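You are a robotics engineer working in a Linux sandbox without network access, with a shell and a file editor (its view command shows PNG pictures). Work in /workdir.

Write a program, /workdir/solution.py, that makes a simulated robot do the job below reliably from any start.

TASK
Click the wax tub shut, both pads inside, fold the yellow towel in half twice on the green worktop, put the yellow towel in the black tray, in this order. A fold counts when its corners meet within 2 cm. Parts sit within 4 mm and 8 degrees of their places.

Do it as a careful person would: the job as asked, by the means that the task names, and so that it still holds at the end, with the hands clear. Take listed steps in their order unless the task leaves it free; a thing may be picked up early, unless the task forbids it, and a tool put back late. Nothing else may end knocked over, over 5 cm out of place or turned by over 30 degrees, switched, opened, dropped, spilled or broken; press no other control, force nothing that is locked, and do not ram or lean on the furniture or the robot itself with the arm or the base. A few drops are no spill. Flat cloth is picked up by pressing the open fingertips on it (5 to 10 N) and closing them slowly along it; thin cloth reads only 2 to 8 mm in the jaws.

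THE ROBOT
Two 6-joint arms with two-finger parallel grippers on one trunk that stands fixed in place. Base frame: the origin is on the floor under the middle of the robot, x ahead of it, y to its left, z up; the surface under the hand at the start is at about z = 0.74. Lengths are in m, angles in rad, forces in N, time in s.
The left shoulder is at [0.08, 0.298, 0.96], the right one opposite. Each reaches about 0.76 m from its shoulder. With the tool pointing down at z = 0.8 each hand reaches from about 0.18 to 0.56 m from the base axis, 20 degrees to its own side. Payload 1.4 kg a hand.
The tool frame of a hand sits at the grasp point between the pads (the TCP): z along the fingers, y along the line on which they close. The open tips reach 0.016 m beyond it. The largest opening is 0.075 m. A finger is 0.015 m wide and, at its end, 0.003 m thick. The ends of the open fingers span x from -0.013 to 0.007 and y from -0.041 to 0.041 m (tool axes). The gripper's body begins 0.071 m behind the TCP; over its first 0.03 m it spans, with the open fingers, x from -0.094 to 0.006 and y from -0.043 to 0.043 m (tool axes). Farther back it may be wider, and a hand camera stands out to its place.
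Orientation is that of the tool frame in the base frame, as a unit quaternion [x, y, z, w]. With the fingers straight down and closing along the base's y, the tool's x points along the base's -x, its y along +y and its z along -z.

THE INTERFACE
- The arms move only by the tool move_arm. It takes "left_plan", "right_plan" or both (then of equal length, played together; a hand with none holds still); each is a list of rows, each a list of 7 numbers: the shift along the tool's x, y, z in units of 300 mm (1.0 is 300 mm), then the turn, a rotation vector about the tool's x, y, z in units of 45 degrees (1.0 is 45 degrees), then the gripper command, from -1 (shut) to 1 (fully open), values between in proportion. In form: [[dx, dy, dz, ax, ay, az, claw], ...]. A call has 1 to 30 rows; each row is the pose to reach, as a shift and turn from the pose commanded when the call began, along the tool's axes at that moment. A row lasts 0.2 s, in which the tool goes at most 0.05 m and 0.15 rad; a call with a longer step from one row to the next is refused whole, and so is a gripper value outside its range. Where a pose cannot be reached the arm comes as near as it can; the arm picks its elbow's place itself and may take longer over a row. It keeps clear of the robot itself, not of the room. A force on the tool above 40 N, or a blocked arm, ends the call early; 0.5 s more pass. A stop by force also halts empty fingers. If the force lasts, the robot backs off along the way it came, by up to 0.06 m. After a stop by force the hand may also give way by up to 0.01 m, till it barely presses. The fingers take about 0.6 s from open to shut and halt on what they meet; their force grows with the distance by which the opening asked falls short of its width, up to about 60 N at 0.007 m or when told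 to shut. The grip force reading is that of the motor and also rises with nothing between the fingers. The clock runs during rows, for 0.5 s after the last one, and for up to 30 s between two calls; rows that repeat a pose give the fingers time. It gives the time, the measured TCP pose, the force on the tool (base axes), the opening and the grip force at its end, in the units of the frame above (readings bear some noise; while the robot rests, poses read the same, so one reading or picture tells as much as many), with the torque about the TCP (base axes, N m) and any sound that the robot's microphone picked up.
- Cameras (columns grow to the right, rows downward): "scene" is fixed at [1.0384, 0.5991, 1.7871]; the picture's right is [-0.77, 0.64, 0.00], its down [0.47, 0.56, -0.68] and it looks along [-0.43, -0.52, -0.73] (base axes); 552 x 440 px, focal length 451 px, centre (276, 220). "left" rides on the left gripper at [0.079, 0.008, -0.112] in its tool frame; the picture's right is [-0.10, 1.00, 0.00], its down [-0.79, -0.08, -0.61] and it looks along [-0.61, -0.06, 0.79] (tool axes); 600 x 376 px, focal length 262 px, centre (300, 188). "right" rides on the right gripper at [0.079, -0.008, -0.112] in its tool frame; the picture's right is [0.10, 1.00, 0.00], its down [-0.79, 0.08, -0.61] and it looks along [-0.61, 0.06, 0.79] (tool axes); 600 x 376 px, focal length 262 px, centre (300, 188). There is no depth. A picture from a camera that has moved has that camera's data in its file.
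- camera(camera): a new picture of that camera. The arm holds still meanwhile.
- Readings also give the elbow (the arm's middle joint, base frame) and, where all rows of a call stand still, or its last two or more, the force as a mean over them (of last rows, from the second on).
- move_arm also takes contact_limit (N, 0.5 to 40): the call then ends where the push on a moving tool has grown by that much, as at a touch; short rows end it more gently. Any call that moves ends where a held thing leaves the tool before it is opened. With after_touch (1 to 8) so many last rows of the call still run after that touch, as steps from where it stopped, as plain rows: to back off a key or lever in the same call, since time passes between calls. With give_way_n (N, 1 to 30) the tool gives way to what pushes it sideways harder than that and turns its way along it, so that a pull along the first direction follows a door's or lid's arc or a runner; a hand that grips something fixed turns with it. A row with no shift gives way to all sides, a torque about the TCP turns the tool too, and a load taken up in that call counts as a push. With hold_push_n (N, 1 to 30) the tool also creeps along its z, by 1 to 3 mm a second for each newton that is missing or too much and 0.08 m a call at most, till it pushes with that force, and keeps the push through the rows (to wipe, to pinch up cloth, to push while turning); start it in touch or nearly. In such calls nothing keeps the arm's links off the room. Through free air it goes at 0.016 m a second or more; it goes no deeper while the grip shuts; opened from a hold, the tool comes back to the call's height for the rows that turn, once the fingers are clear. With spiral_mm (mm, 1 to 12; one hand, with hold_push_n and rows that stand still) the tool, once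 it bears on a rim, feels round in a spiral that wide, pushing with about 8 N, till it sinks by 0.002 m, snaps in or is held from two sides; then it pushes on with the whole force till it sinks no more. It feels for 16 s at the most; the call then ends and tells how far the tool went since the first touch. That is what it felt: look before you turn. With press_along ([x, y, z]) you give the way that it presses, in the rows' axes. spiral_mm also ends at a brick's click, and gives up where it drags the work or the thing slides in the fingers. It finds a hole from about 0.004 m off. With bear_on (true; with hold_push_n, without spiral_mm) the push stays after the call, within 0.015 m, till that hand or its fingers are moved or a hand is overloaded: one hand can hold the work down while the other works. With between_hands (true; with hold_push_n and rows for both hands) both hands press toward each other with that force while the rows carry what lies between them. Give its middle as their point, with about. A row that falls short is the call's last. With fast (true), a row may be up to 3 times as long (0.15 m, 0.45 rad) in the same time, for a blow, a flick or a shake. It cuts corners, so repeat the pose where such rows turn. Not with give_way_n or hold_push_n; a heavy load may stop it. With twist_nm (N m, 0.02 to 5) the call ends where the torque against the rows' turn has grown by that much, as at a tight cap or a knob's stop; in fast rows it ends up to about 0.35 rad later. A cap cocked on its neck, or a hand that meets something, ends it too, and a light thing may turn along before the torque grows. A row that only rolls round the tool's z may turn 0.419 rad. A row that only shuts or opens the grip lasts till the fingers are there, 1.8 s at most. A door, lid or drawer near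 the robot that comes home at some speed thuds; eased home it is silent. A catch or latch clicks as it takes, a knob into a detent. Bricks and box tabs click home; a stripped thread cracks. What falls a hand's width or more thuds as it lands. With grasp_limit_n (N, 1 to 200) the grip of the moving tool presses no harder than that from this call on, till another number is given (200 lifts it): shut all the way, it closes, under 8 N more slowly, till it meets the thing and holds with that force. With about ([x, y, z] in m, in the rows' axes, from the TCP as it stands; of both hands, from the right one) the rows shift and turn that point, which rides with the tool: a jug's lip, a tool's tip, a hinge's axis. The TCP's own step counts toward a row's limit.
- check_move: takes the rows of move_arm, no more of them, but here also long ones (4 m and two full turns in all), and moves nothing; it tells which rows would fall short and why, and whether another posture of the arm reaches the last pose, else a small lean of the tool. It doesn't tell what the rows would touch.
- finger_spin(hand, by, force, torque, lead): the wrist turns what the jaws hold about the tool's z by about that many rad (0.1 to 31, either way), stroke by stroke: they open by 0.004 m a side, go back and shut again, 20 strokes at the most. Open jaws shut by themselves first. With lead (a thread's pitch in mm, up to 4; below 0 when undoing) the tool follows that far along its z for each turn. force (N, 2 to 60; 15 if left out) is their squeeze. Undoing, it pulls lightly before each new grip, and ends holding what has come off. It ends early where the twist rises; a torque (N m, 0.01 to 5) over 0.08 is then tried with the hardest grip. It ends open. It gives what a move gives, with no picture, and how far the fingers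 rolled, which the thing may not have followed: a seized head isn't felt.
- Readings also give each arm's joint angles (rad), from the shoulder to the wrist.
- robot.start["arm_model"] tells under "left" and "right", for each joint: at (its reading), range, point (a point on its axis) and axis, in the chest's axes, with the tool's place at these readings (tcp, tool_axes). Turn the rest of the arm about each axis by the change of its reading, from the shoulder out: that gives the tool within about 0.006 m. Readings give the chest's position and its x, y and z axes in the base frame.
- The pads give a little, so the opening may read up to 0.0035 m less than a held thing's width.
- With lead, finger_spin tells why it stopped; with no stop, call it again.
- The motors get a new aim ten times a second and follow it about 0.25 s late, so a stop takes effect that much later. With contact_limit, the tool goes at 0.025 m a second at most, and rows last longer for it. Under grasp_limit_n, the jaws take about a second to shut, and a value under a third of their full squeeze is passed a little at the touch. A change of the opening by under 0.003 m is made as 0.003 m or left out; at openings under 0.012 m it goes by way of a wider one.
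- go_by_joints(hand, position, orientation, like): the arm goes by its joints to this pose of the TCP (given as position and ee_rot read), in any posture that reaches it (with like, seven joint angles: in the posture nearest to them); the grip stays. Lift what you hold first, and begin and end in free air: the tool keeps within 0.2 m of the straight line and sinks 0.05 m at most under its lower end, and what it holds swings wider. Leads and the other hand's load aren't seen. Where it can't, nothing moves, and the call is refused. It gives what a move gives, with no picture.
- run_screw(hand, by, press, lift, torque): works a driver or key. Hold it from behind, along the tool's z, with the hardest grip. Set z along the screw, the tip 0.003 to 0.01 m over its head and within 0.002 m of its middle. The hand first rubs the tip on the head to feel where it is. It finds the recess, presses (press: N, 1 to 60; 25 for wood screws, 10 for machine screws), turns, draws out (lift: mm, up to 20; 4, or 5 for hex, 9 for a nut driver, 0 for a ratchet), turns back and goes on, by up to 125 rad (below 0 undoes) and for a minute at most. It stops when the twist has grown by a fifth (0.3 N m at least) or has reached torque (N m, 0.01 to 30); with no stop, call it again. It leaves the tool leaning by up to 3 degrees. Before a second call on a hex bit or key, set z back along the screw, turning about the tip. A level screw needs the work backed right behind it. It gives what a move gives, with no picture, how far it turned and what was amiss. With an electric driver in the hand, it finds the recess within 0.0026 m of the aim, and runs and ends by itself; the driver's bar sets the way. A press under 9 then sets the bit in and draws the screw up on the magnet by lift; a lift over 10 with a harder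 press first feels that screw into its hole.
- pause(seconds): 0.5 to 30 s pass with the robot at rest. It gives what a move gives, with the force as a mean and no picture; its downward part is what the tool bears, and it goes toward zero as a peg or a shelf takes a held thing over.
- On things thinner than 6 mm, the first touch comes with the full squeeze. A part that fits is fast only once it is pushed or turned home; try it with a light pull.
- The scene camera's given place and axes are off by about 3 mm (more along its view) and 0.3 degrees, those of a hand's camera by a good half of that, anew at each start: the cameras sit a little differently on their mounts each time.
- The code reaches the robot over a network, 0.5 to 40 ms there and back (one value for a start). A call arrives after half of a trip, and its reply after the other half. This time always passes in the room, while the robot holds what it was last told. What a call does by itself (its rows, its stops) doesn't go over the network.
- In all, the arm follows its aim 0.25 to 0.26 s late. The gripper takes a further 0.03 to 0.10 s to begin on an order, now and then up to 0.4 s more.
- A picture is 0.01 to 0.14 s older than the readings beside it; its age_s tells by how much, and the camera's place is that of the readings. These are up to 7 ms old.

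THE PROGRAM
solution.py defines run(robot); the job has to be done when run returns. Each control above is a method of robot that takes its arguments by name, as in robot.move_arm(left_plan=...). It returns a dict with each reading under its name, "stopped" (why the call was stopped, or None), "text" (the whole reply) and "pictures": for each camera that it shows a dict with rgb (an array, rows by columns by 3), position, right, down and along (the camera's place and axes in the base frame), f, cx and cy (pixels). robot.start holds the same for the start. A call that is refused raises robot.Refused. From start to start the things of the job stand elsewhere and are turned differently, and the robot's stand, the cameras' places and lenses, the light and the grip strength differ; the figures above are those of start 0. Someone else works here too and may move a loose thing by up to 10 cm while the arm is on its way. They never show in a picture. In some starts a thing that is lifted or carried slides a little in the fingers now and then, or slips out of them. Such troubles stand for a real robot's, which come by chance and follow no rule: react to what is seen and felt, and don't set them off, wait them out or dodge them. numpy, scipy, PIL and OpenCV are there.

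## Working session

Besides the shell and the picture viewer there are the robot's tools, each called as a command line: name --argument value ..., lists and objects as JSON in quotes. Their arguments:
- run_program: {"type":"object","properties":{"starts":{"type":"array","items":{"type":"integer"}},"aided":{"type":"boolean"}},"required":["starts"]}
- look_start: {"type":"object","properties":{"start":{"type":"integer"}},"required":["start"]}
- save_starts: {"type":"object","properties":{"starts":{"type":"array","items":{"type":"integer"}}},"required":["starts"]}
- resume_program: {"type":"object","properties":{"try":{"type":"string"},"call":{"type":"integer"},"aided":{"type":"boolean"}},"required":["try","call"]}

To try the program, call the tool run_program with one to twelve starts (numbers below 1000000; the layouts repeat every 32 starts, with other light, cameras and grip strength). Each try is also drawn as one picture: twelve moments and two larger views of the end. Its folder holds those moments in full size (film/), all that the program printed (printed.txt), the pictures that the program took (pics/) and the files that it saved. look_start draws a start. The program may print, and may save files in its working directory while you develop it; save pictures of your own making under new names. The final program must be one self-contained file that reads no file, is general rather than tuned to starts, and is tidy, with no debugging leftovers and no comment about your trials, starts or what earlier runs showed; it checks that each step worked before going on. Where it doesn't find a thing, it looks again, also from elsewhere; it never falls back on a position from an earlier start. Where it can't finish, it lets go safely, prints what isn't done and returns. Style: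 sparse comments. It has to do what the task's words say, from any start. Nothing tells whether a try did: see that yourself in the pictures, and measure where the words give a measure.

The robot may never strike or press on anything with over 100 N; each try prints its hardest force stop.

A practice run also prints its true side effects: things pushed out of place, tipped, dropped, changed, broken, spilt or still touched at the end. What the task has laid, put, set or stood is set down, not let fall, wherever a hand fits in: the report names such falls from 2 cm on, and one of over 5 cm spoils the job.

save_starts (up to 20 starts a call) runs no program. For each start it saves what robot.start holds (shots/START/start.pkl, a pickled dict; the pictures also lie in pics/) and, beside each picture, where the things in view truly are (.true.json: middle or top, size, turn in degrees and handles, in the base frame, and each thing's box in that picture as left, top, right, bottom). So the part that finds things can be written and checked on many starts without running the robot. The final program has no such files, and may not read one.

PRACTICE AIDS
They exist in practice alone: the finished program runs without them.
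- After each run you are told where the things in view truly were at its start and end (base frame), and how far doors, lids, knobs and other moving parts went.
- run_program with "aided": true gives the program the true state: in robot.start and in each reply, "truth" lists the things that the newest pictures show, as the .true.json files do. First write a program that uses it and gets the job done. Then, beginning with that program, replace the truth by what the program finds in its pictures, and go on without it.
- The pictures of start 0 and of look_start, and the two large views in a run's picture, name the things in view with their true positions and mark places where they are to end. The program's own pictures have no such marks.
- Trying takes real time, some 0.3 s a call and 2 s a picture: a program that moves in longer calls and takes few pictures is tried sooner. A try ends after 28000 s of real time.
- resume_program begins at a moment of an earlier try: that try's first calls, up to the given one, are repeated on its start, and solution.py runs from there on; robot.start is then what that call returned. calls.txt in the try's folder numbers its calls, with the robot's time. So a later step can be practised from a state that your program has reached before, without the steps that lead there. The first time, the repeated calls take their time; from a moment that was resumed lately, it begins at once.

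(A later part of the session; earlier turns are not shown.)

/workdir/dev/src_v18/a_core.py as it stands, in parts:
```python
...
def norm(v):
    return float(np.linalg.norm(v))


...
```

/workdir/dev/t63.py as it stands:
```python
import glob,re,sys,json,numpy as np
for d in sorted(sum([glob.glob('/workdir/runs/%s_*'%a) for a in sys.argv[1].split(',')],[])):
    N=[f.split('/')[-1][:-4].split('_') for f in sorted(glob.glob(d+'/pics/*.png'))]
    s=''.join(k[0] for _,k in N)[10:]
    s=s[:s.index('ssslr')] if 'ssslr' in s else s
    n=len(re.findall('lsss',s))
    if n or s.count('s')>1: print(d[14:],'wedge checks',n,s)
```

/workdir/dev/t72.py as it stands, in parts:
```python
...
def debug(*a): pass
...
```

run_program --starts '[746,747,748,749,750,751,752,754,755,756,757,785]' --aided true

```text
start 746: the program ran to its end; ended at 194 s after 162 calls; force stops 0; side effects: none; picture: runs/192_start746/film.png
truly, at the start (base frame, m): wax tub middle [0.26, 0.135, 0.772], turned 89.0 degrees; wax pad middle [0.366, 0.168, 0.748], turned 50.0 degrees; wax pad middle [0.507, 0.201, 0.748], turned -69.0 degrees; tub lid middle [0.209, 0.361, 0.747], turned -91.0 degrees; yellow towel middle [0.499, -0.065, 0.744], its own corners [[0.315, 0.097, 0.744], [0.327, -0.246, 0.743], [0.684, -0.236, 0.745], [0.669, 0.119, 0.744]], 98% lying open; green worktop top [0.502, -0.1, 0.74], turned -90.0 degrees; black tray top [0.36, -0.45, 0.744], turned -90.0 degrees; black tray middle [0.36, -0.45, 0.76], turned -90.0 degrees
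truly, at the end (base frame, m): wax tub middle [0.26, 0.135, 0.772], turned 89.0 degrees; wax pad middle [0.366, 0.168, 0.748], turned 50.0 degrees; wax pad middle [0.507, 0.201, 0.748], turned -69.0 degrees; tub lid middle [0.209, 0.361, 0.747], turned -91.0 degrees; yellow towel middle [0.373, -0.451, 0.757], its own corners [[0.452, -0.357, 0.753], [0.456, -0.359, 0.757], [0.443, -0.367, 0.766], [0.455, -0.356, 0.747]], 25% lying open; green worktop top [0.502, -0.1, 0.74], turned -90.0 degrees; black tray top [0.36, -0.45, 0.744], turned -90.0 degrees; black tray middle [0.36, -0.45, 0.76], turned -90.0 degrees

start 747: the program ran to its end; ended at 151 s after 132 calls; force stops 0; side effects: none; picture: runs/192_start747/film.png
truly, at the start (base frame, m): wax tub middle [0.314, 0.168, 0.772], turned -32.0 degrees; wax pad middle [0.527, 0.285, 0.748], turned -125.0 degrees; wax pad middle [0.435, 0.248, 0.748], turned 85.0 degrees; tub lid middle [0.469, 0.447, 0.747], turned 31.0 degrees; yellow towel middle [0.502, -0.023, 0.744], its own corners [[0.306, 0.124, 0.744], [0.345, -0.217, 0.743], [0.7, -0.179, 0.745], [0.656, 0.174, 0.744]], 98% lying open; green worktop top [0.552, -0.05, 0.74], turned -90.0 degrees; black tray top [0.41, -0.4, 0.744], turned -90.0 degrees; black tray middle [0.41, -0.4, 0.76], turned -90.0 degrees
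truly, at the end (base frame, m): wax tub middle [0.314, 0.168, 0.772], turned -32.0 degrees; wax pad middle [0.527, 0.285, 0.748], turned -125.0 degrees; wax pad middle [0.435, 0.248, 0.748], turned 85.0 degrees; tub lid middle [0.469, 0.447, 0.747], turned 31.0 degrees; yellow towel middle [0.415, -0.406, 0.756], its own corners [[0.483, -0.31, 0.752], [0.492, -0.308, 0.754], [0.495, -0.319, 0.764], [0.489, -0.311, 0.747]], 26% lying open; green worktop top [0.552, -0.05, 0.74], turned -90.0 degrees; black tray top [0.41, -0.4, 0.744], turned -90.0 degrees; black tray middle [0.41, -0.4, 0.76], turned -90.0 degrees

start 748: the program ran to its end; ended at 180 s after 152 calls; force stops 0; side effects: none; picture: runs/192_start748/film.png
truly, at the start (base frame, m): wax tub middle [0.291, 0.423, 0.772], turned 179.0 degrees; wax pad middle [0.339, 0.567, 0.748], turned 116.0 degrees; wax pad middle [0.33, 0.327, 0.748], turned -132.0 degrees; tub lid middle [0.546, 0.355, 0.747], turned 164.0 degrees; yellow towel middle [0.479, 0.054, 0.744], its own corners [[0.289, 0.209, 0.744], [0.315, -0.134, 0.743], [0.671, -0.109, 0.745], [0.641, 0.245, 0.744]], 98% lying open; green worktop top [0.552, 0.05, 0.74], turned -90.0 degrees; black tray top [0.41, -0.3, 0.744], turned -90.0 degrees; black tray middle [0.41, -0.3, 0.76], turned -90.0 degrees
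truly, at the end (base frame, m): wax tub middle [0.291, 0.423, 0.772], turned 179.0 degrees; wax pad middle [0.339, 0.567, 0.748], turned 116.0 degrees; wax pad middle [0.33, 0.327, 0.748], turned -132.0 degrees; tub lid middle [0.546, 0.355, 0.747], turned 164.0 degrees; yellow towel middle [0.414, -0.308, 0.757], its own corners [[0.495, -0.216, 0.75], [0.503, -0.215, 0.75], [0.496, -0.226, 0.766], [0.486, -0.225, 0.747]], 27% lying open; green worktop top [0.552, 0.05, 0.74], turned -90.0 degrees; black tray top [0.41, -0.3, 0.744], turned -90.0 degrees; black tray middle [0.41, -0.3, 0.76], turned -90.0 degrees

start 749: the program ran to its end; ended at 151 s after 134 calls; force stops 0; side effects: none; picture: runs/192_start749/film.png
truly, at the start (base frame, m): wax tub middle [0.321, 0.298, 0.772], turned 103.0 degrees; wax pad middle [0.533, 0.477, 0.748], turned 91.0 degrees; wax pad middle [0.515, 0.34, 0.748], turned 45.0 degrees; tub lid middle [0.343, 0.492, 0.747], turned -7.0 degrees; yellow towel middle [0.552, 0.073, 0.744], its own corners [[0.38, 0.248, 0.744], [0.368, -0.095, 0.743], [0.725, -0.111, 0.745], [0.734, 0.245, 0.744]], 98% lying open; green worktop top [0.602, 0.05, 0.74], turned -90.0 degrees; black tray top [0.46, -0.3, 0.744], turned -90.0 degrees; black tray middle [0.46, -0.3, 0.76], turned -90.0 degrees
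truly, at the end (base frame, m): wax tub middle [0.321, 0.298, 0.772], turned 103.0 degrees; wax pad middle [0.533, 0.477, 0.748], turned 91.0 degrees; wax pad middle [0.515, 0.34, 0.748], turned 45.0 degrees; tub lid middle [0.343, 0.492, 0.747], turned -7.0 degrees; yellow towel middle [0.462, -0.304, 0.756], its own corners [[0.537, -0.213, 0.751], [0.546, -0.212, 0.752], [0.543, -0.216, 0.763], [0.545, -0.223, 0.747]], 26% lying open; green worktop top [0.602, 0.05, 0.74], turned -90.0 degrees; black tray top [0.46, -0.3, 0.744], turned -90.0 degrees; black tray middle [0.46, -0.3, 0.76], turned -90.0 degrees

start 750: the program ran to its end; ended at 147 s after 131 calls; force stops 0; side effects: none; picture: runs/192_start750/film.png
truly, at the start (base frame, m): wax tub middle [0.494, 0.207, 0.772], turned 133.0 degrees; wax pad middle [0.29, 0.193, 0.748], turned 155.0 degrees; wax pad middle [0.461, 0.355, 0.748], turned -132.0 degrees; tub lid middle [0.321, 0.313, 0.747], turned 43.0 degrees; yellow towel middle [0.458, -0.081, 0.744], its own corners [[0.256, 0.058, 0.744], [0.31, -0.281, 0.743], [0.663, -0.228, 0.745], [0.604, 0.123, 0.744]], 98% lying open; green worktop top [0.552, -0.1, 0.74], turned -90.0 degrees; black tray top [0.41, -0.45, 0.744], turned -90.0 degrees; red tray middle [0.31, 0.81, 0.753], turned -90.0 degrees
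truly, at the end (base frame, m): wax tub middle [0.494, 0.207, 0.772], turned 133.0 degrees; wax pad middle [0.29, 0.193, 0.748], turned 155.0 degrees; wax pad middle [0.461, 0.355, 0.748], turned -132.0 degrees; tub lid middle [0.321, 0.313, 0.747], turned 43.0 degrees; yellow towel middle [0.415, -0.454, 0.756], its own corners [[0.491, -0.363, 0.751], [0.493, -0.353, 0.756], [0.497, -0.366, 0.763], [0.494, -0.368, 0.747]], 26% lying open; green worktop top [0.552, -0.1, 0.74], turned -90.0 degrees; black tray top [0.41, -0.45, 0.744], turned -90.0 degrees; black tray middle [0.41, -0.45, 0.76], turned -90.0 degrees

start 751: the program ran to its end; ended at 167 s after 139 calls; force stops 0; side effects: none; picture: runs/192_start751/film.png
truly, at the start (base frame, m): wax tub middle [0.274, 0.189, 0.772], turned -72.0 degrees; wax pad middle [0.563, 0.268, 0.748], turned 122.0 degrees; wax pad middle [0.241, 0.109, 0.748], turned -9.0 degrees; tub lid middle [0.316, 0.079, 0.747], turned -176.0 degrees; yellow towel middle [0.492, -0.143, 0.744], its own corners [[0.287, -0.008, 0.744], [0.347, -0.346, 0.743], [0.699, -0.286, 0.745], [0.634, 0.064, 0.744]], 98% lying open; green worktop top [0.502, -0.15, 0.74], turned -90.0 degrees; black tray top [0.36, -0.5, 0.744], turned -90.0 degrees; black tray middle [0.36, -0.5, 0.76], turned -90.0 degrees
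truly, at the end (base frame, m): wax tub middle [0.274, 0.189, 0.772], turned -72.0 degrees; wax pad middle [0.563, 0.268, 0.748], turned 122.0 degrees; wax pad middle [0.241, 0.109, 0.748], turned -9.0 degrees; tub lid middle [0.316, 0.079, 0.747], turned -176.0 degrees; yellow towel middle [0.37, -0.505, 0.757], its own corners [[0.435, -0.404, 0.753], [0.451, -0.418, 0.749], [0.452, -0.415, 0.761], [0.444, -0.412, 0.747]], 26% lying open; green worktop top [0.502, -0.15, 0.74], turned -90.0 degrees; black tray top [0.36, -0.5, 0.744], turned -90.0 degrees; black tray middle [0.36, -0.5, 0.76], turned -90.0 degrees; red tray middle [0.26, 0.76, 0.753], turned -90.0 degrees

start 752: the program ran to its end; ended at 151 s after 135 calls; force stops 0; side effects: none; picture: runs/192_start752/film.png
truly, at the start (base frame, m): wax tub middle [0.318, 0.327, 0.772], turned 90.0 degrees; wax pad middle [0.619, 0.377, 0.748], turned 49.0 degrees; wax pad middle [0.52, 0.328, 0.748], turned 89.0 degrees; tub lid middle [0.348, 0.503, 0.747], turned -145.0 degrees; yellow towel middle [0.446, 0.048, 0.744], its own corners [[0.258, 0.206, 0.744], [0.278, -0.137, 0.743], [0.635, -0.119, 0.745], [0.611, 0.236, 0.744]], 97% lying open; green worktop top [0.552, 0.0, 0.74], turned -90.0 degrees; black tray top [0.41, -0.35, 0.744], turned -90.0 degrees; black tray middle [0.41, -0.35, 0.76], turned -90.0 degrees
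truly, at the end (base frame, m): wax tub middle [0.318, 0.327, 0.772], turned 90.0 degrees; wax pad middle [0.619, 0.377, 0.748], turned 49.0 degrees; wax pad middle [0.52, 0.328, 0.748], turned 89.0 degrees; tub lid middle [0.348, 0.503, 0.747], turned -145.0 degrees; yellow towel middle [0.415, -0.35, 0.756], its own corners [[0.48, -0.251, 0.752], [0.493, -0.257, 0.749], [0.495, -0.263, 0.765], [0.488, -0.255, 0.747]], 26% lying open; green worktop top [0.552, 0.0, 0.74], turned -90.0 degrees; black tray top [0.41, -0.35, 0.744], turned -90.0 degrees; black tray middle [0.41, -0.35, 0.76], turned -90.0 degrees

start 754: the program ran to its end; ended at 176 s after 156 calls; force stops 0; side effects: none; picture: runs/192_start754/film.png
truly, at the start (base frame, m): wax tub middle [0.49, 0.23, 0.772], turned 114.0 degrees; wax pad middle [0.279, 0.173, 0.748], turned 61.0 degrees; wax pad middle [0.478, 0.42, 0.748], turned 56.0 degrees; tub lid middle [0.282, 0.287, 0.747], turned -72.0 degrees; yellow towel middle [0.465, -0.098, 0.744], its own corners [[0.271, 0.052, 0.744], [0.305, -0.29, 0.743], [0.661, -0.257, 0.745], [0.622, 0.097, 0.744]], 98% lying open; green worktop top [0.552, -0.1, 0.74], turned -90.0 degrees; black tray top [0.41, -0.45, 0.744], turned -90.0 degrees
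truly, at the end (base frame, m): wax tub middle [0.49, 0.23, 0.772], turned 114.0 degrees; wax pad middle [0.279, 0.173, 0.748], turned 61.0 degrees; wax pad middle [0.478, 0.42, 0.748], turned 56.0 degrees; tub lid middle [0.282, 0.287, 0.747], turned -72.0 degrees; yellow towel middle [0.421, -0.458, 0.756], its own corners [[0.496, -0.36, 0.752], [0.499, -0.359, 0.757], [0.498, -0.372, 0.767], [0.497, -0.365, 0.747]], 26% lying open; green worktop top [0.552, -0.1, 0.74], turned -90.0 degrees; black tray top [0.41, -0.45, 0.744], turned -90.0 degrees; black tray middle [0.41, -0.45, 0.76], turned -90.0 degrees

start 755: the program ran to its end; ended at 160 s after 138 calls; force stops 0; side effects: none; picture: runs/192_start755/film.png
truly, at the start (base frame, m): wax tub middle [0.488, 0.405, 0.772], turned 141.0 degrees; wax pad middle [0.659, 0.239, 0.748], turned 0.0 degrees; wax pad middle [0.575, 0.167, 0.748], turned 83.0 degrees; tub lid middle [0.394, 0.114, 0.747], turned 21.0 degrees; yellow towel middle [0.594, -0.083, 0.744], its own corners [[0.394, 0.059, 0.744], [0.442, -0.281, 0.743], [0.796, -0.234, 0.745], [0.744, 0.118, 0.744]], 98% lying open; green worktop top [0.652, -0.1, 0.74], turned -90.0 degrees; black tray top [0.51, -0.45, 0.744], turned -90.0 degrees
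truly, at the end (base frame, m): wax tub middle [0.488, 0.405, 0.772], turned 141.0 degrees; wax pad middle [0.659, 0.239, 0.748], turned 0.0 degrees; wax pad middle [0.575, 0.167, 0.748], turned 83.0 degrees; tub lid middle [0.394, 0.114, 0.747], turned 21.0 degrees; yellow towel middle [0.51, -0.451, 0.756], its own corners [[0.58, -0.353, 0.752], [0.58, -0.348, 0.758], [0.58, -0.358, 0.766], [0.588, -0.358, 0.748]], 26% lying open; green worktop top [0.652, -0.1, 0.74], turned -90.0 degrees; black tray top [0.51, -0.45, 0.744], turned -90.0 degrees; black tray middle [0.51, -0.45, 0.76], turned -90.0 degrees

start 756: the program ran to its end; ended at 154 s after 138 calls; force stops 0; side effects: none; picture: runs/192_start756/film.png
truly, at the start (base frame, m): wax tub middle [0.353, 0.288, 0.772], turned -43.0 degrees; wax pad middle [0.306, 0.179, 0.748], turned -144.0 degrees; wax pad middle [0.528, 0.341, 0.748], turned 2.0 degrees; tub lid middle [0.339, 0.379, 0.747], turned -93.0 degrees; yellow towel middle [0.458, -0.028, 0.744], its own corners [[0.264, 0.123, 0.744], [0.298, -0.219, 0.743], [0.653, -0.187, 0.745], [0.616, 0.166, 0.744]], 97% lying open; green worktop top [0.552, -0.05, 0.74], turned -90.0 degrees; black tray top [0.41, -0.4, 0.744], turned -90.0 degrees
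truly, at the end (base frame, m): wax tub middle [0.353, 0.288, 0.772], turned -43.0 degrees; wax pad middle [0.306, 0.179, 0.748], turned -144.0 degrees; wax pad middle [0.528, 0.341, 0.748], turned 2.0 degrees; tub lid middle [0.339, 0.379, 0.747], turned -93.0 degrees; yellow towel middle [0.409, -0.403, 0.756], its own corners [[0.485, -0.31, 0.752], [0.481, -0.304, 0.759], [0.49, -0.316, 0.763], [0.489, -0.312, 0.747]], 25% lying open; green worktop top [0.552, -0.05, 0.74], turned -90.0 degrees; black tray top [0.41, -0.4, 0.744], turned -90.0 degrees; black tray middle [0.41, -0.4, 0.76], turned -90.0 degrees

start 757: the program ran to its end; ended at 182 s after 154 calls; force stops 0; side effects: none; picture: runs/192_start757/film.png
truly, at the start (base frame, m): wax tub middle [0.29, 0.226, 0.772], turned -106.0 degrees; wax pad middle [0.328, 0.371, 0.748], turned -167.0 degrees; wax pad middle [0.63, 0.326, 0.748], turned -173.0 degrees; tub lid middle [0.398, 0.267, 0.747], turned -28.0 degrees; yellow towel middle [0.456, -0.043, 0.744], its own corners [[0.255, 0.098, 0.744], [0.305, -0.241, 0.743], [0.659, -0.193, 0.745], [0.605, 0.159, 0.744]], 98% lying open; green worktop top [0.552, -0.05, 0.74], turned -90.0 degrees; black tray top [0.41, -0.4, 0.744], turned -90.0 degrees; black tray middle [0.41, -0.4, 0.76], turned -90.0 degrees
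truly, at the end (base frame, m): wax tub middle [0.29, 0.226, 0.772], turned -106.0 degrees; wax pad middle [0.328, 0.371, 0.748], turned -167.0 degrees; wax pad middle [0.63, 0.326, 0.748], turned -173.0 degrees; tub lid middle [0.398, 0.267, 0.747], turned -28.0 degrees; yellow towel middle [0.419, -0.4, 0.756], its own corners [[0.488, -0.305, 0.751], [0.493, -0.294, 0.754], [0.49, -0.308, 0.764], [0.493, -0.313, 0.747]], 27% lying open; green worktop top [0.552, -0.05, 0.74], turned -90.0 degrees; black tray top [0.41, -0.4, 0.744], turned -90.0 degrees; black tray middle [0.41, -0.4, 0.76], turned -90.0 degrees

start 785: the program ran to its end; ended at 160 s after 143 calls; force stops 0; side effects: none; picture: runs/192_start785/film.png
truly, at the start (base frame, m): wax tub middle [0.53, 0.262, 0.772], turned 104.0 degrees; wax pad middle [0.428, 0.327, 0.748], turned 67.0 degrees; wax pad middle [0.315, 0.404, 0.748], turned 23.0 degrees; tub lid middle [0.322, 0.304, 0.747], turned -85.0 degrees; yellow towel middle [0.539, 0.043, 0.744], its own corners [[0.351, 0.201, 0.744], [0.371, -0.142, 0.743], [0.728, -0.124, 0.745], [0.704, 0.231, 0.744]], 98% lying open; green worktop top [0.602, 0.0, 0.74], turned -90.0 degrees; black tray top [0.46, -0.35, 0.744], turned -90.0 degrees; black tray middle [0.46, -0.35, 0.76], turned -90.0 degrees
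truly, at the end (base frame, m): wax tub middle [0.53, 0.262, 0.772], turned 104.0 degrees; wax pad middle [0.428, 0.327, 0.748], turned 67.0 degrees; wax pad middle [0.315, 0.404, 0.748], turned 23.0 degrees; tub lid middle [0.322, 0.304, 0.747], turned -85.0 degrees; yellow towel middle [0.465, -0.361, 0.756], its own corners [[0.543, -0.271, 0.752], [0.542, -0.261, 0.757], [0.547, -0.277, 0.765], [0.543, -0.27, 0.747]], 26% lying open; green worktop top [0.602, 0.0, 0.74], turned -90.0 degrees; black tray top [0.46, -0.35, 0.744], turned -90.0 degrees; black tray middle [0.46, -0.35, 0.76], turned -90.0 degrees
```

```bash
cd /workdir; cat > dev/t101.py <<'E'
import sys,glob,re,numpy as np,itertools
np.set_printoptions(precision=0,suppress=True,linewidth=250)
out=[]
for d in sorted(sum([glob.glob('/workdir/runs/%s_*'%a) for a in sys.argv[1].split(',')],[])):
    T=open(d+'/debug.txt').read()
    G=lambda tag:[np.array(eval(x),float) for x in re.findall(r'TOWEL %s (\[\[.*\]\])'%tag,T)]
    v=re.search(r'VARIANT (.*)',T).group(1).replace("'notub': 1, ",'')
    if not (G('FOLD1') and G('FOLD2') and G('STOWED')): print(d,'incomplete'); continue
    F1,F2,S=G('FOLD1')[-1],G('FOLD2')[-1],G('STOWED')[-1]
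    l=F1[3,:2]-F1[2,:2]; l/=np.linalg.norm(l); M=np.array([[l[1],-l[0]],l])
    f1=np.r_[M@(F1[0]-F1[3])[:2],M@(F1[1]-F1[2])[:2]]
    f2=((F2[:3]-F2[3])[:,:2]@M.T).ravel(); s=(S[:3]-S[3])[:,:2].ravel()
    sp=lambda C,n=2:max(np.linalg.norm((a-b)[:n]) for a,b in itertools.combinations(C,2))
    out.append((v,d[-7:].replace('art',''),f1,f2,s,np.array([np.hypot(*f1[2:]),sp(F2),sp(S),sp(S,3)]),len(re.findall('PROBE',T)),re.findall(r'AGAIN (.*)',T)))
for v,g in itertools.groupby(sorted(out,key=lambda o:o[0]),key=lambda o:o[0]):
    g=list(g); print(v)
    for o in g: print('  ',o[1],'f1',o[2],'F2',o[3],'S',o[4],'sp',o[5],o[6],[a[:22] for a in o[7]])
    print('   mean f1',*[np.array2string(np.mean([o[i] for o in g],0),precision=1) for i in (2,3,4,5)])
E
python3 dev/t101.py 192
```

```text
{'shift': 0.005, 'twist': 0.005}
   t747 f1 [-8. -1.  7. 16.] F2 [-7.  0.  1.  1. -5. -2.] S [-6.  1.  3.  3.  6. -8.] sp [18.  8. 15. 20.] 1 []
   t750 f1 [-5.  2.  2. 14.] F2 [-3.  2.  0.  7. -2. -1.] S [-3.  5. -1. 15.  3.  2.] sp [14.  8. 15. 18.] 1 []
   t756 f1 [-6.  5. -2. 13.] F2 [-4.  4. -6.  8. -3.  1.] S [-4.  2. -8.  8.  1. -4.] sp [14. 10. 15. 17.] 1 []
   t785 f1 [-1. -3.  4.  9.] F2 [-1. -3. -1. 11. -6. -1.] S [ 0. -1. -1.  9.  4. -7.] sp [ 9. 14. 17. 20.] 1 []
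   mean f1 [-5.1  0.8  2.9 13. ] [-3.8  0.8 -1.4  6.8 -4.1 -0.5] [-3.2  1.8 -1.8  8.8  3.5 -4.2] [13.7 10.1 15.4 18.4]
{'shift': 0.012, 'twist': 0.005}
   t746 f1 [-6.  6.  9. 20.] F2 [ -5.   6.  -0.  -1. -20.  -4.] S [ -3.  -1.   1.  -3. -12. -11.] sp [22. 21. 16. 25.] 2 ['the jaws hold too few ']
   t749 f1 [-5.  8. 15. 22.] F2 [-6.  8.  4.  5. -9.  8.] S [-8. 10.  1. 11. -2.  7.] sp [27. 13. 13. 18.] 1 []
   t752 f1 [-6.  3. 12. 26.] F2 [ -7.   5.  -1.   0. -11.   5.] S [-8.  4.  5. -2.  7. -8.] sp [29. 12. 19. 23.] 1 []
   t755 f1 [-7.  5.  3. 18.] F2 [ -8.   6.  -5.   8. -10.   5.] S [-8.  5. -8. 10. -8.  0.] sp [18. 11. 13. 20.] 1 ['the towel lies too clo']
   mean f1 [-6.   5.7  9.8 21.5] [ -6.4   6.5  -0.5   3.  -12.6   3.3] [-6.8  4.5 -0.2  4.  -3.8 -3. ] [23.9 14.3 15.3 21.4]
{'shift': 0.012}
   t748 f1 [ 8.  8. 24. 24.] F2 [ 8.  8. 12. 11. -8. 10.] S [ 9.  9. 17. 10. 10. -1.] sp [34. 20. 20. 21.] 1 []
   t751 f1 [-7.  6.  6. 24.] F2 [-8.  7.  3. -6. -6.  1.] S [-9.  8.  7. -6.  8. -3.] sp [25. 17. 21. 22.] 1 ['the towel lies too clo']
   t754 f1 [ 2.  6. 10. 19.] F2 [ 4.  6.  7.  3. -2.  3.] S [-1.  5.  2.  6.  1. -7.] sp [22.  9. 13. 21.] 2 ['the jaws hold too few ']
   t757 f1 [-5.  9. 16. 24.] F2 [ -5.   8.   1.  20. -16.  10.] S [-5.  8.  0. 19. -3.  5.] sp [29. 20. 19. 20.] 1 ['the jaws hold too few ']
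   mean f1 [-0.6  7.3 14.2 22.9] [-0.4  7.3  5.8  7.2 -7.9  6. ] [-1.5  7.5  6.5  7.2  4.  -1.5] [27.4 16.6 18.3 21.2]
```

```bash
cd /workdir; cp dev/src_v18/d_towel.py src/d_towel.py; python3 dev/final.py; cmp solution.py dev/final_v18.py && echo same; echo "{'all': dict(notub=1)}" > dev/variants.txt
```

```text
same
```

run_program --starts '[1228,1229,1230,1231,1232,1233,1234,1235,1236,1237,1238,1239]'

```text
start 1228: the program ran to its end; ended at 293 s after 290 calls; force stops 0; side effects: none; picture: runs/193_start1228/film.png
truly, at the start (base frame, m): wax tub middle [0.291, 0.423, 0.772], turned 179.0 degrees; wax pad middle [0.339, 0.567, 0.748], turned 116.0 degrees; wax pad middle [0.33, 0.327, 0.748], turned -132.0 degrees; tub lid middle [0.546, 0.355, 0.747], turned 164.0 degrees; yellow towel middle [0.479, 0.054, 0.744], its own corners [[0.289, 0.209, 0.744], [0.315, -0.134, 0.743], [0.671, -0.109, 0.745], [0.641, 0.245, 0.744]], 98% lying open; green worktop top [0.552, 0.05, 0.74], turned -90.0 degrees; black tray top [0.41, -0.3, 0.744], turned -90.0 degrees; black tray middle [0.41, -0.3, 0.76], turned -90.0 degrees
truly, at the end (base frame, m): wax tub middle [0.291, 0.423, 0.772], turned 179.0 degrees; tub lid middle [0.291, 0.423, 0.799], turned 86.0 degrees; yellow towel middle [0.407, -0.302, 0.756], its own corners [[0.481, -0.206, 0.752], [0.477, -0.201, 0.756], [0.484, -0.214, 0.764], [0.48, -0.206, 0.747]], 26% lying open; green worktop top [0.552, 0.05, 0.74], turned -90.0 degrees; black tray top [0.41, -0.3, 0.744], turned -90.0 degrees; black tray middle [0.41, -0.3, 0.76], turned -90.0 degrees

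start 1229: the program ran to its end; ended at 286 s after 275 calls; force stops 0; side effects: none; picture: runs/193_start1229/film.png
truly, at the start (base frame, m): wax tub middle [0.321, 0.298, 0.772], turned 103.0 degrees; wax pad middle [0.533, 0.477, 0.748], turned 91.0 degrees; wax pad middle [0.515, 0.34, 0.748], turned 45.0 degrees; tub lid middle [0.343, 0.492, 0.747], turned -7.0 degrees; yellow towel middle [0.552, 0.073, 0.744], its own corners [[0.38, 0.248, 0.744], [0.368, -0.095, 0.743], [0.725, -0.111, 0.745], [0.734, 0.245, 0.744]], 98% lying open; green worktop top [0.602, 0.05, 0.74], turned -90.0 degrees; black tray top [0.46, -0.3, 0.744], turned -90.0 degrees; black tray middle [0.46, -0.3, 0.76], turned -90.0 degrees
truly, at the end (base frame, m): wax tub middle [0.32, 0.299, 0.772], turned 103.0 degrees; tub lid middle [0.32, 0.299, 0.799], turned -42.0 degrees; yellow towel middle [0.461, -0.305, 0.756], its own corners [[0.531, -0.208, 0.753], [0.535, -0.204, 0.756], [0.543, -0.221, 0.764], [0.531, -0.208, 0.747]], 27% lying open; green worktop top [0.602, 0.05, 0.74], turned -90.0 degrees; black tray top [0.46, -0.3, 0.744], turned -90.0 degrees; black tray middle [0.46, -0.3, 0.76], turned -90.0 degrees

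start 1230: the program ran to its end; ended at 267 s after 238 calls; force stops 0; side effects: none; picture: runs/193_start1230/film.png
truly, at the start (base frame, m): wax tub middle [0.494, 0.206, 0.772], turned 133.0 degrees; wax pad middle [0.29, 0.193, 0.748], turned 155.0 degrees; wax pad middle [0.461, 0.355, 0.748], turned -132.0 degrees; tub lid middle [0.321, 0.313, 0.747], turned 43.0 degrees; yellow towel middle [0.458, -0.081, 0.744], its own corners [[0.256, 0.057, 0.744], [0.31, -0.281, 0.743], [0.663, -0.228, 0.745], [0.604, 0.123, 0.744]], 98% lying open; green worktop top [0.552, -0.1, 0.74], turned -90.0 degrees; black tray top [0.41, -0.45, 0.744], turned -90.0 degrees
truly, at the end (base frame, m): wax tub middle [0.493, 0.207, 0.772], turned 133.0 degrees; tub lid middle [0.493, 0.207, 0.799], turned 107.0 degrees; yellow towel middle [0.415, -0.457, 0.756], its own corners [[0.491, -0.365, 0.752], [0.49, -0.355, 0.755], [0.49, -0.366, 0.765], [0.491, -0.368, 0.747]], 26% lying open; green worktop top [0.552, -0.1, 0.74], turned -90.0 degrees; black tray top [0.41, -0.45, 0.744], turned -90.0 degrees; black tray middle [0.41, -0.45, 0.76], turned -90.0 degrees

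start 1231: the program ran to its end; ended at 317 s after 317 calls; force stops 0; side effects: none; picture: runs/193_start1231/film.png
truly, at the start (base frame, m): wax tub middle [0.274, 0.189, 0.772], turned -72.0 degrees; wax pad middle [0.563, 0.268, 0.748], turned 122.0 degrees; wax pad middle [0.241, 0.109, 0.748], turned -9.0 degrees; tub lid middle [0.316, 0.079, 0.747], turned -176.0 degrees; yellow towel middle [0.492, -0.143, 0.744], its own corners [[0.287, -0.008, 0.744], [0.347, -0.346, 0.743], [0.699, -0.286, 0.745], [0.634, 0.064, 0.744]], 98% lying open; green worktop top [0.502, -0.15, 0.74], turned -90.0 degrees; black tray top [0.36, -0.5, 0.744], turned -90.0 degrees; red tray middle [0.26, 0.76, 0.753], turned -90.0 degrees; black tray middle [0.36, -0.5, 0.76], turned -90.0 degrees
truly, at the end (base frame, m): wax tub middle [0.273, 0.189, 0.772], turned -72.0 degrees; tub lid middle [0.273, 0.189, 0.799], turned -162.0 degrees; yellow towel middle [0.363, -0.508, 0.756], its own corners [[0.442, -0.417, 0.752], [0.447, -0.412, 0.755], [0.452, -0.428, 0.764], [0.442, -0.418, 0.747]], 27% lying open; green worktop top [0.502, -0.15, 0.74], turned -90.0 degrees; black tray top [0.36, -0.5, 0.744], turned -90.0 degrees; black tray middle [0.36, -0.5, 0.76], turned -90.0 degrees; red tray middle [0.26, 0.76, 0.753], turned -90.0 degrees

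start 1232: the program ran to its end; ended at 300 s after 282 calls; force stops 0; side effects: none; picture: runs/193_start1232/film.png
truly, at the start (base frame, m): wax tub middle [0.318, 0.327, 0.772], turned 90.0 degrees; wax pad middle [0.619, 0.377, 0.748], turned 49.0 degrees; wax pad middle [0.52, 0.328, 0.748], turned 89.0 degrees; tub lid middle [0.348, 0.503, 0.747], turned -145.0 degrees; yellow towel middle [0.446, 0.048, 0.744], its own corners [[0.258, 0.206, 0.744], [0.278, -0.137, 0.743], [0.635, -0.119, 0.745], [0.611, 0.236, 0.744]], 97% lying open; green worktop top [0.552, 0.0, 0.74], turned -90.0 degrees; black tray top [0.41, -0.35, 0.744], turned -90.0 degrees; black tray middle [0.41, -0.35, 0.76], turned -90.0 degrees
truly, at the end (base frame, m): wax tub middle [0.317, 0.327, 0.772], turned 89.0 degrees; tub lid middle [0.317, 0.327, 0.799], turned -177.0 degrees; yellow towel middle [0.41, -0.358, 0.756], its own corners [[0.491, -0.271, 0.752], [0.488, -0.261, 0.753], [0.492, -0.272, 0.766], [0.494, -0.271, 0.747]], 26% lying open; green worktop top [0.552, 0.0, 0.74], turned -90.0 degrees; black tray top [0.41, -0.35, 0.744], turned -90.0 degrees; black tray middle [0.41, -0.35, 0.76], turned -90.0 degrees

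start 1233: the program ran to its end; ended at 284 s after 232 calls; force stops 0; side effects: none; picture: runs/193_start1233/film.png
truly, at the start (base frame, m): wax tub middle [0.53, 0.262, 0.772], turned 104.0 degrees; wax pad middle [0.428, 0.327, 0.748], turned 67.0 degrees; wax pad middle [0.315, 0.404, 0.748], turned 23.0 degrees; tub lid middle [0.322, 0.304, 0.747], turned -85.0 degrees; yellow towel middle [0.539, 0.043, 0.744], its own corners [[0.351, 0.201, 0.744], [0.371, -0.142, 0.743], [0.728, -0.124, 0.745], [0.704, 0.231, 0.744]], 98% lying open; green worktop top [0.602, 0.0, 0.74], turned -90.0 degrees; black tray top [0.46, -0.35, 0.744], turned -90.0 degrees; black tray middle [0.46, -0.35, 0.76], turned -90.0 degrees
truly, at the end (base frame, m): wax tub middle [0.531, 0.262, 0.772], turned 104.0 degrees; tub lid middle [0.531, 0.262, 0.799], turned 10.0 degrees; yellow towel middle [0.462, -0.36, 0.756], its own corners [[0.537, -0.27, 0.752], [0.536, -0.257, 0.754], [0.54, -0.268, 0.765], [0.536, -0.27, 0.747]], 26% lying open; green worktop top [0.602, 0.0, 0.74], turned -90.0 degrees; black tray top [0.46, -0.35, 0.744], turned -90.0 degrees; black tray middle [0.46, -0.35, 0.76], turned -90.0 degrees

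start 1234: the program ran to its end; ended at 316 s after 291 calls; force stops 0; side effects: none; picture: runs/193_start1234/film.png
truly, at the start (base frame, m): wax tub middle [0.49, 0.23, 0.772], turned 114.0 degrees; wax pad middle [0.279, 0.173, 0.748], turned 61.0 degrees; wax pad middle [0.478, 0.42, 0.748], turned 56.0 degrees; tub lid middle [0.282, 0.287, 0.747], turned -72.0 degrees; yellow towel middle [0.465, -0.098, 0.744], its own corners [[0.271, 0.052, 0.744], [0.305, -0.29, 0.743], [0.661, -0.257, 0.745], [0.622, 0.097, 0.744]], 98% lying open; green worktop top [0.552, -0.1, 0.74], turned -90.0 degrees; black tray top [0.41, -0.45, 0.744], turned -90.0 degrees
truly, at the end (base frame, m): wax tub middle [0.491, 0.23, 0.772], turned 114.0 degrees; tub lid middle [0.491, 0.23, 0.799], turned -38.0 degrees; yellow towel middle [0.411, -0.453, 0.756], its own corners [[0.482, -0.354, 0.752], [0.481, -0.351, 0.758], [0.489, -0.366, 0.764], [0.481, -0.352, 0.747]], 26% lying open; green worktop top [0.552, -0.1, 0.74], turned -90.0 degrees; black tray top [0.41, -0.45, 0.744], turned -90.0 degrees; black tray middle [0.41, -0.45, 0.76], turned -90.0 degrees

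start 1235: the program ran to its end; ended at 319 s after 269 calls; force stops 0; side effects: none; picture: runs/193_start1235/film.png
truly, at the start (base frame, m): wax tub middle [0.488, 0.405, 0.772], turned 141.0 degrees; wax pad middle [0.659, 0.239, 0.748], turned 0.0 degrees; wax pad middle [0.575, 0.167, 0.748], turned 83.0 degrees; tub lid middle [0.394, 0.114, 0.747], turned 21.0 degrees; yellow towel middle [0.594, -0.083, 0.744], its own corners [[0.394, 0.059, 0.744], [0.442, -0.281, 0.743], [0.796, -0.234, 0.745], [0.744, 0.118, 0.744]], 98% lying open; green worktop top [0.652, -0.1, 0.74], turned -90.0 degrees; black tray top [0.51, -0.45, 0.744], turned -90.0 degrees
truly, at the end (base frame, m): wax tub middle [0.488, 0.405, 0.772], turned 141.0 degrees; tub lid middle [0.488, 0.405, 0.799], turned 5.0 degrees; yellow towel middle [0.521, -0.458, 0.756], its own corners [[0.598, -0.366, 0.752], [0.595, -0.355, 0.752], [0.594, -0.368, 0.766], [0.595, -0.367, 0.747]], 26% lying open; green worktop top [0.652, -0.1, 0.74], turned -90.0 degrees; black tray top [0.51, -0.45, 0.744], turned -90.0 degrees; black tray middle [0.51, -0.45, 0.76], turned -90.0 degrees

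start 1236: the program ran to its end; ended at 268 s after 250 calls; force stops 0; side effects: none; picture: runs/193_start1236/film.png
truly, at the start (base frame, m): wax tub middle [0.353, 0.288, 0.772], turned -43.0 degrees; wax pad middle [0.306, 0.179, 0.748], turned -144.0 degrees; wax pad middle [0.528, 0.341, 0.748], turned 2.0 degrees; tub lid middle [0.339, 0.379, 0.747], turned -93.0 degrees; yellow towel middle [0.458, -0.028, 0.744], its own corners [[0.264, 0.123, 0.744], [0.298, -0.219, 0.743], [0.653, -0.187, 0.745], [0.616, 0.166, 0.744]], 97% lying open; green worktop top [0.552, -0.05, 0.74], turned -90.0 degrees; black tray top [0.41, -0.4, 0.744], turned -90.0 degrees
truly, at the end (base frame, m): wax tub middle [0.352, 0.288, 0.772], turned -43.0 degrees; tub lid middle [0.352, 0.288, 0.799], turned -112.0 degrees; yellow towel middle [0.407, -0.404, 0.756], its own corners [[0.481, -0.311, 0.752], [0.488, -0.308, 0.754], [0.494, -0.324, 0.763], [0.483, -0.311, 0.747]], 26% lying open; green worktop top [0.552, -0.05, 0.74], turned -90.0 degrees; black tray top [0.41, -0.4, 0.744], turned -90.0 degrees; black tray middle [0.41, -0.4, 0.76], turned -90.0 degrees

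start 1237: the program ran to its end; ended at 300 s after 293 calls; force stops 0; side effects: none; picture: runs/193_start1237/film.png
truly, at the start (base frame, m): wax tub middle [0.29, 0.226, 0.772], turned -106.0 degrees; wax pad middle [0.328, 0.371, 0.748], turned -167.0 degrees; wax pad middle [0.63, 0.326, 0.748], turned -173.0 degrees; tub lid middle [0.398, 0.267, 0.747], turned -28.0 degrees; yellow towel middle [0.456, -0.043, 0.744], its own corners [[0.255, 0.098, 0.744], [0.305, -0.241, 0.743], [0.659, -0.193, 0.745], [0.605, 0.159, 0.744]], 98% lying open; green worktop top [0.552, -0.05, 0.74], turned -90.0 degrees; black tray top [0.41, -0.4, 0.744], turned -90.0 degrees; black tray middle [0.41, -0.4, 0.76], turned -90.0 degrees
truly, at the end (base frame, m): wax tub middle [0.29, 0.226, 0.772], turned -106.0 degrees; tub lid middle [0.29, 0.226, 0.799], turned -40.0 degrees; yellow towel middle [0.413, -0.399, 0.756], its own corners [[0.492, -0.305, 0.752], [0.486, -0.297, 0.756], [0.49, -0.311, 0.765], [0.493, -0.31, 0.747]], 26% lying open; green worktop top [0.552, -0.05, 0.74], turned -90.0 degrees; black tray top [0.41, -0.4, 0.744], turned -90.0 degrees; black tray middle [0.41, -0.4, 0.76], turned -90.0 degrees

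start 1238: the program ran to its end; ended at 266 s after 248 calls; force stops 0; side effects: none; picture: runs/193_start1238/film.png
truly, at the start (base frame, m): wax tub middle [0.308, 0.513, 0.772], turned -179.0 degrees; wax pad middle [0.348, 0.246, 0.748], turned 36.0 degrees; wax pad middle [0.491, 0.424, 0.748], turned 131.0 degrees; tub lid middle [0.335, 0.374, 0.747], turned -47.0 degrees; yellow towel middle [0.431, 0.003, 0.744], its own corners [[0.233, 0.148, 0.744], [0.276, -0.192, 0.743], [0.631, -0.151, 0.745], [0.584, 0.202, 0.744]], 98% lying open; green worktop top [0.502, 0.0, 0.74], turned -90.0 degrees; black tray top [0.36, -0.35, 0.744], turned -90.0 degrees
truly, at the end (base frame, m): wax tub middle [0.308, 0.512, 0.772], turned -179.0 degrees; tub lid middle [0.308, 0.512, 0.799], turned -21.0 degrees; yellow towel middle [0.37, -0.355, 0.756], its own corners [[0.442, -0.257, 0.752], [0.441, -0.251, 0.756], [0.44, -0.263, 0.765], [0.444, -0.262, 0.747]], 26% lying open; green worktop top [0.502, 0.0, 0.74], turned -90.0 degrees; black tray top [0.36, -0.35, 0.744], turned -90.0 degrees; black tray middle [0.36, -0.35, 0.76], turned -90.0 degrees

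start 1239: the program ran to its end; ended at 269 s after 265 calls; force stops 0; side effects: none; picture: runs/193_start1239/film.png
truly, at the start (base frame, m): wax tub middle [0.305, 0.269, 0.772], turned 70.0 degrees; wax pad middle [0.513, 0.287, 0.748], turned 16.0 degrees; wax pad middle [0.473, 0.436, 0.748], turned 115.0 degrees; tub lid middle [0.309, 0.426, 0.747], turned -157.0 degrees; yellow towel middle [0.521, 0.004, 0.744], its own corners [[0.313, 0.134, 0.744], [0.381, -0.202, 0.743], [0.731, -0.135, 0.745], [0.659, 0.213, 0.744]], 98% lying open; green worktop top [0.552, 0.0, 0.74], turned -90.0 degrees; black tray top [0.41, -0.35, 0.744], turned -90.0 degrees; black tray middle [0.41, -0.35, 0.76], turned -90.0 degrees
truly, at the end (base frame, m): wax tub middle [0.304, 0.269, 0.772], turned 70.0 degrees; tub lid middle [0.304, 0.269, 0.799], turned 167.0 degrees; yellow towel middle [0.413, -0.353, 0.756], its own corners [[0.486, -0.258, 0.751], [0.485, -0.251, 0.755], [0.488, -0.261, 0.764], [0.491, -0.262, 0.747]], 26% lying open; green worktop top [0.552, 0.0, 0.74], turned -90.0 degrees; black tray top [0.41, -0.35, 0.744], turned -90.0 degrees; black tray middle [0.41, -0.35, 0.76], turned -90.0 degrees
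```

```bash
cd /workdir; cat > dev/sp.py <<'E'
import sys,itertools,numpy as np
for line in sys.stdin:
    if not line.strip(): continue
    n,r=line.split(None,1); C=np.array(eval(r))*1000
    d={'ABCD'[i]+'ABCD'[j]:C[i]-C[j] for i,j in itertools.combinations(range(4),2)}
    k=max(d,key=lambda k:np.hypot(*d[k][:2])); k3=max(d,key=lambda k:np.linalg.norm(d[k]))
    print(n,k,'%.1f'%np.hypot(*d[k][:2]),' 3D',k3,'%.1f'%np.linalg.norm(d[k3]),' A',(C[0]-C[3])[:2].round(),'B',(C[1]-C[3])[:2].round(),'C',(C[2]-C[3])[:2].round())
E
cat > dev/v18.txt <<'E'
1215 [[0.596, -0.314, 0.752], [0.588, -0.304, 0.757], [0.595, -0.319, 0.763], [0.595, -0.316, 0.747]]
1216 [[0.539, -0.324, 0.752], [0.533, -0.307, 0.75], [0.539, -0.319, 0.762], [0.537, -0.324, 0.747]]
1217 [[0.594, -0.261, 0.752], [0.588, -0.253, 0.756], [0.592, -0.267, 0.764], [0.594, -0.266, 0.747]]
1218 [[0.538, -0.31, 0.753], [0.532, -0.303, 0.755], [0.538, -0.316, 0.764], [0.537, -0.309, 0.747]]
1219 [[0.551, -0.417, 0.753], [0.543, -0.412, 0.753], [0.549, -0.426, 0.764], [0.55, -0.418, 0.747]]
1220 [[0.534, -0.417, 0.752], [0.534, -0.406, 0.755], [0.537, -0.415, 0.765], [0.535, -0.416, 0.747]]
1222 [[0.594, -0.323, 0.753], [0.59, -0.315, 0.755], [0.596, -0.329, 0.766], [0.594, -0.32, 0.747]]
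1223 [[0.55, -0.423, 0.753], [0.54, -0.412, 0.756], [0.556, -0.428, 0.761], [0.55, -0.417, 0.747]]
1224 [[0.539, -0.41, 0.753], [0.532, -0.403, 0.754], [0.541, -0.417, 0.764], [0.539, -0.41, 0.747]]
1225 [[0.434, -0.26, 0.752], [0.436, -0.256, 0.757], [0.441, -0.269, 0.764], [0.435, -0.262, 0.747]]
1226 [[0.443, -0.353, 0.752], [0.439, -0.348, 0.757], [0.442, -0.362, 0.764], [0.442, -0.356, 0.747]]
1227 [[0.493, -0.325, 0.752], [0.495, -0.313, 0.749], [0.498, -0.322, 0.765], [0.491, -0.322, 0.747]]
1228 [[0.481, -0.206, 0.752], [0.477, -0.201, 0.756], [0.484, -0.214, 0.764], [0.48, -0.206, 0.747]]
1229 [[0.531, -0.208, 0.753], [0.535, -0.204, 0.756], [0.543, -0.221, 0.764], [0.531, -0.208, 0.747]]
1230 [[0.491, -0.365, 0.752], [0.49, -0.355, 0.755], [0.49, -0.366, 0.765], [0.491, -0.368, 0.747]]
1231 [[0.442, -0.417, 0.752], [0.447, -0.412, 0.755], [0.452, -0.428, 0.764], [0.442, -0.418, 0.747]]
1232 [[0.491, -0.271, 0.752], [0.488, -0.261, 0.753], [0.492, -0.272, 0.766], [0.494, -0.271, 0.747]]
1233 [[0.537, -0.27, 0.752], [0.536, -0.257, 0.754], [0.54, -0.268, 0.765], [0.536, -0.27, 0.747]]
1234 [[0.482, -0.354, 0.752], [0.481, -0.351, 0.758], [0.489, -0.366, 0.764], [0.481, -0.352, 0.747]]
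1235 [[0.598, -0.366, 0.752], [0.595, -0.355, 0.752], [0.594, -0.368, 0.766], [0.595, -0.367, 0.747]]
1236 [[0.481, -0.311, 0.752], [0.488, -0.308, 0.754], [0.494, -0.324, 0.763], [0.483, -0.311, 0.747]]
1237 [[0.492, -0.305, 0.752], [0.486, -0.297, 0.756], [0.49, -0.311, 0.765], [0.493, -0.31, 0.747]]
1238 [[0.442, -0.257, 0.752], [0.441, -0.251, 0.756], [0.44, -0.263, 0.765], [0.444, -0.262, 0.747]]
1239 [[0.486, -0.258, 0.751], [0.485, -0.251, 0.755], [0.488, -0.261, 0.764], [0.491, -0.262, 0.747]]
E
python3 dev/sp.py < dev/v18.txt; cat runs/193_*/printed.txt; python3 dev/t63.py 193
```

```text
1215 BC 16.6  3D BC 17.6  A [1. 2.] B [-7. 12.] C [ 0. -3.]
1216 AB 18.0  3D AB 18.1  A [2. 0.] B [-4. 17.] C [2. 5.]
1217 BC 14.6  3D CD 17.1  A [0. 5.] B [-6. 13.] C [-2. -1.]
1218 BC 14.3  3D CD 18.4  A [ 1. -1.] B [-5.  6.] C [ 1. -7.]
1219 BC 15.2  3D CD 18.8  A [1. 1.] B [-7.  6.] C [-1. -8.]
1220 AB 11.0  3D CD 18.1  A [-1. -1.] B [-1. 10.] C [2. 1.]
1222 BC 15.2  3D CD 21.1  A [ 0. -3.] B [-4.  5.] C [ 2. -9.]
1223 BC 22.6  3D BC 23.2  A [ 0. -6.] B [-10.   5.] C [  6. -11.]
1224 BC 16.6  3D BC 19.4  A [0. 0.] B [-7.  7.] C [ 2. -7.]
1225 BC 13.9  3D CD 19.3  A [-1.  2.] B [1. 6.] C [ 6. -7.]
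1226 BC 14.3  3D CD 18.0  A [1. 3.] B [-3.  8.] C [ 0. -6.]
1227 AB 12.2  3D CD 19.3  A [ 2. -3.] B [4. 9.] C [7. 0.]
1228 BC 14.8  3D CD 19.2  A [1. 0.] B [-3.  5.] C [ 4. -8.]
1229 BC 18.8  3D CD 24.5  A [0. 0.] B [4. 4.] C [ 12. -13.]
1230 BD 13.0  3D CD 18.1  A [0. 3.] B [-1. 13.] C [-1.  2.]
1231 BC 16.8  3D CD 22.1  A [0. 1.] B [5. 6.] C [ 10. -10.]
1232 BC 11.7  3D CD 19.1  A [-3.  0.] B [-6. 10.] C [-2. -1.]
1233 AB 13.0  3D CD 18.5  A [1. 0.] B [ 0. 13.] C [4. 2.]
1234 BC 17.0  3D CD 23.4  A [ 1. -2.] B [0. 1.] C [  8. -14.]
1235 BC 13.0  3D BC 19.1  A [3. 1.] B [ 0. 12.] C [-1. -1.]
1236 AC 18.4  3D CD 23.4  A [-2.  0.] B [5. 3.] C [ 11. -13.]
1237 BD 14.8  3D CD 18.3  A [-1.  5.] B [-7. 13.] C [-3. -1.]
1238 BC 12.0  3D CD 18.5  A [-2.  5.] B [-3. 11.] C [-4. -1.]
1239 BD 12.5  3D CD 17.3  A [-5.  4.] B [-6. 11.] C [-3.  1.]
193_start1231 wedge checks 0 lrlllllllllllsllllllsslllllllllllllllll
193_start1232 wedge checks 0 lrlllllllllllllsslllllllllllllllll
193_start1235 wedge checks 0 lrlllllsslllllllllllllllllllllllll
193_start1237 wedge checks 0 lrlllllllllllllsslllllllllllllllll
```

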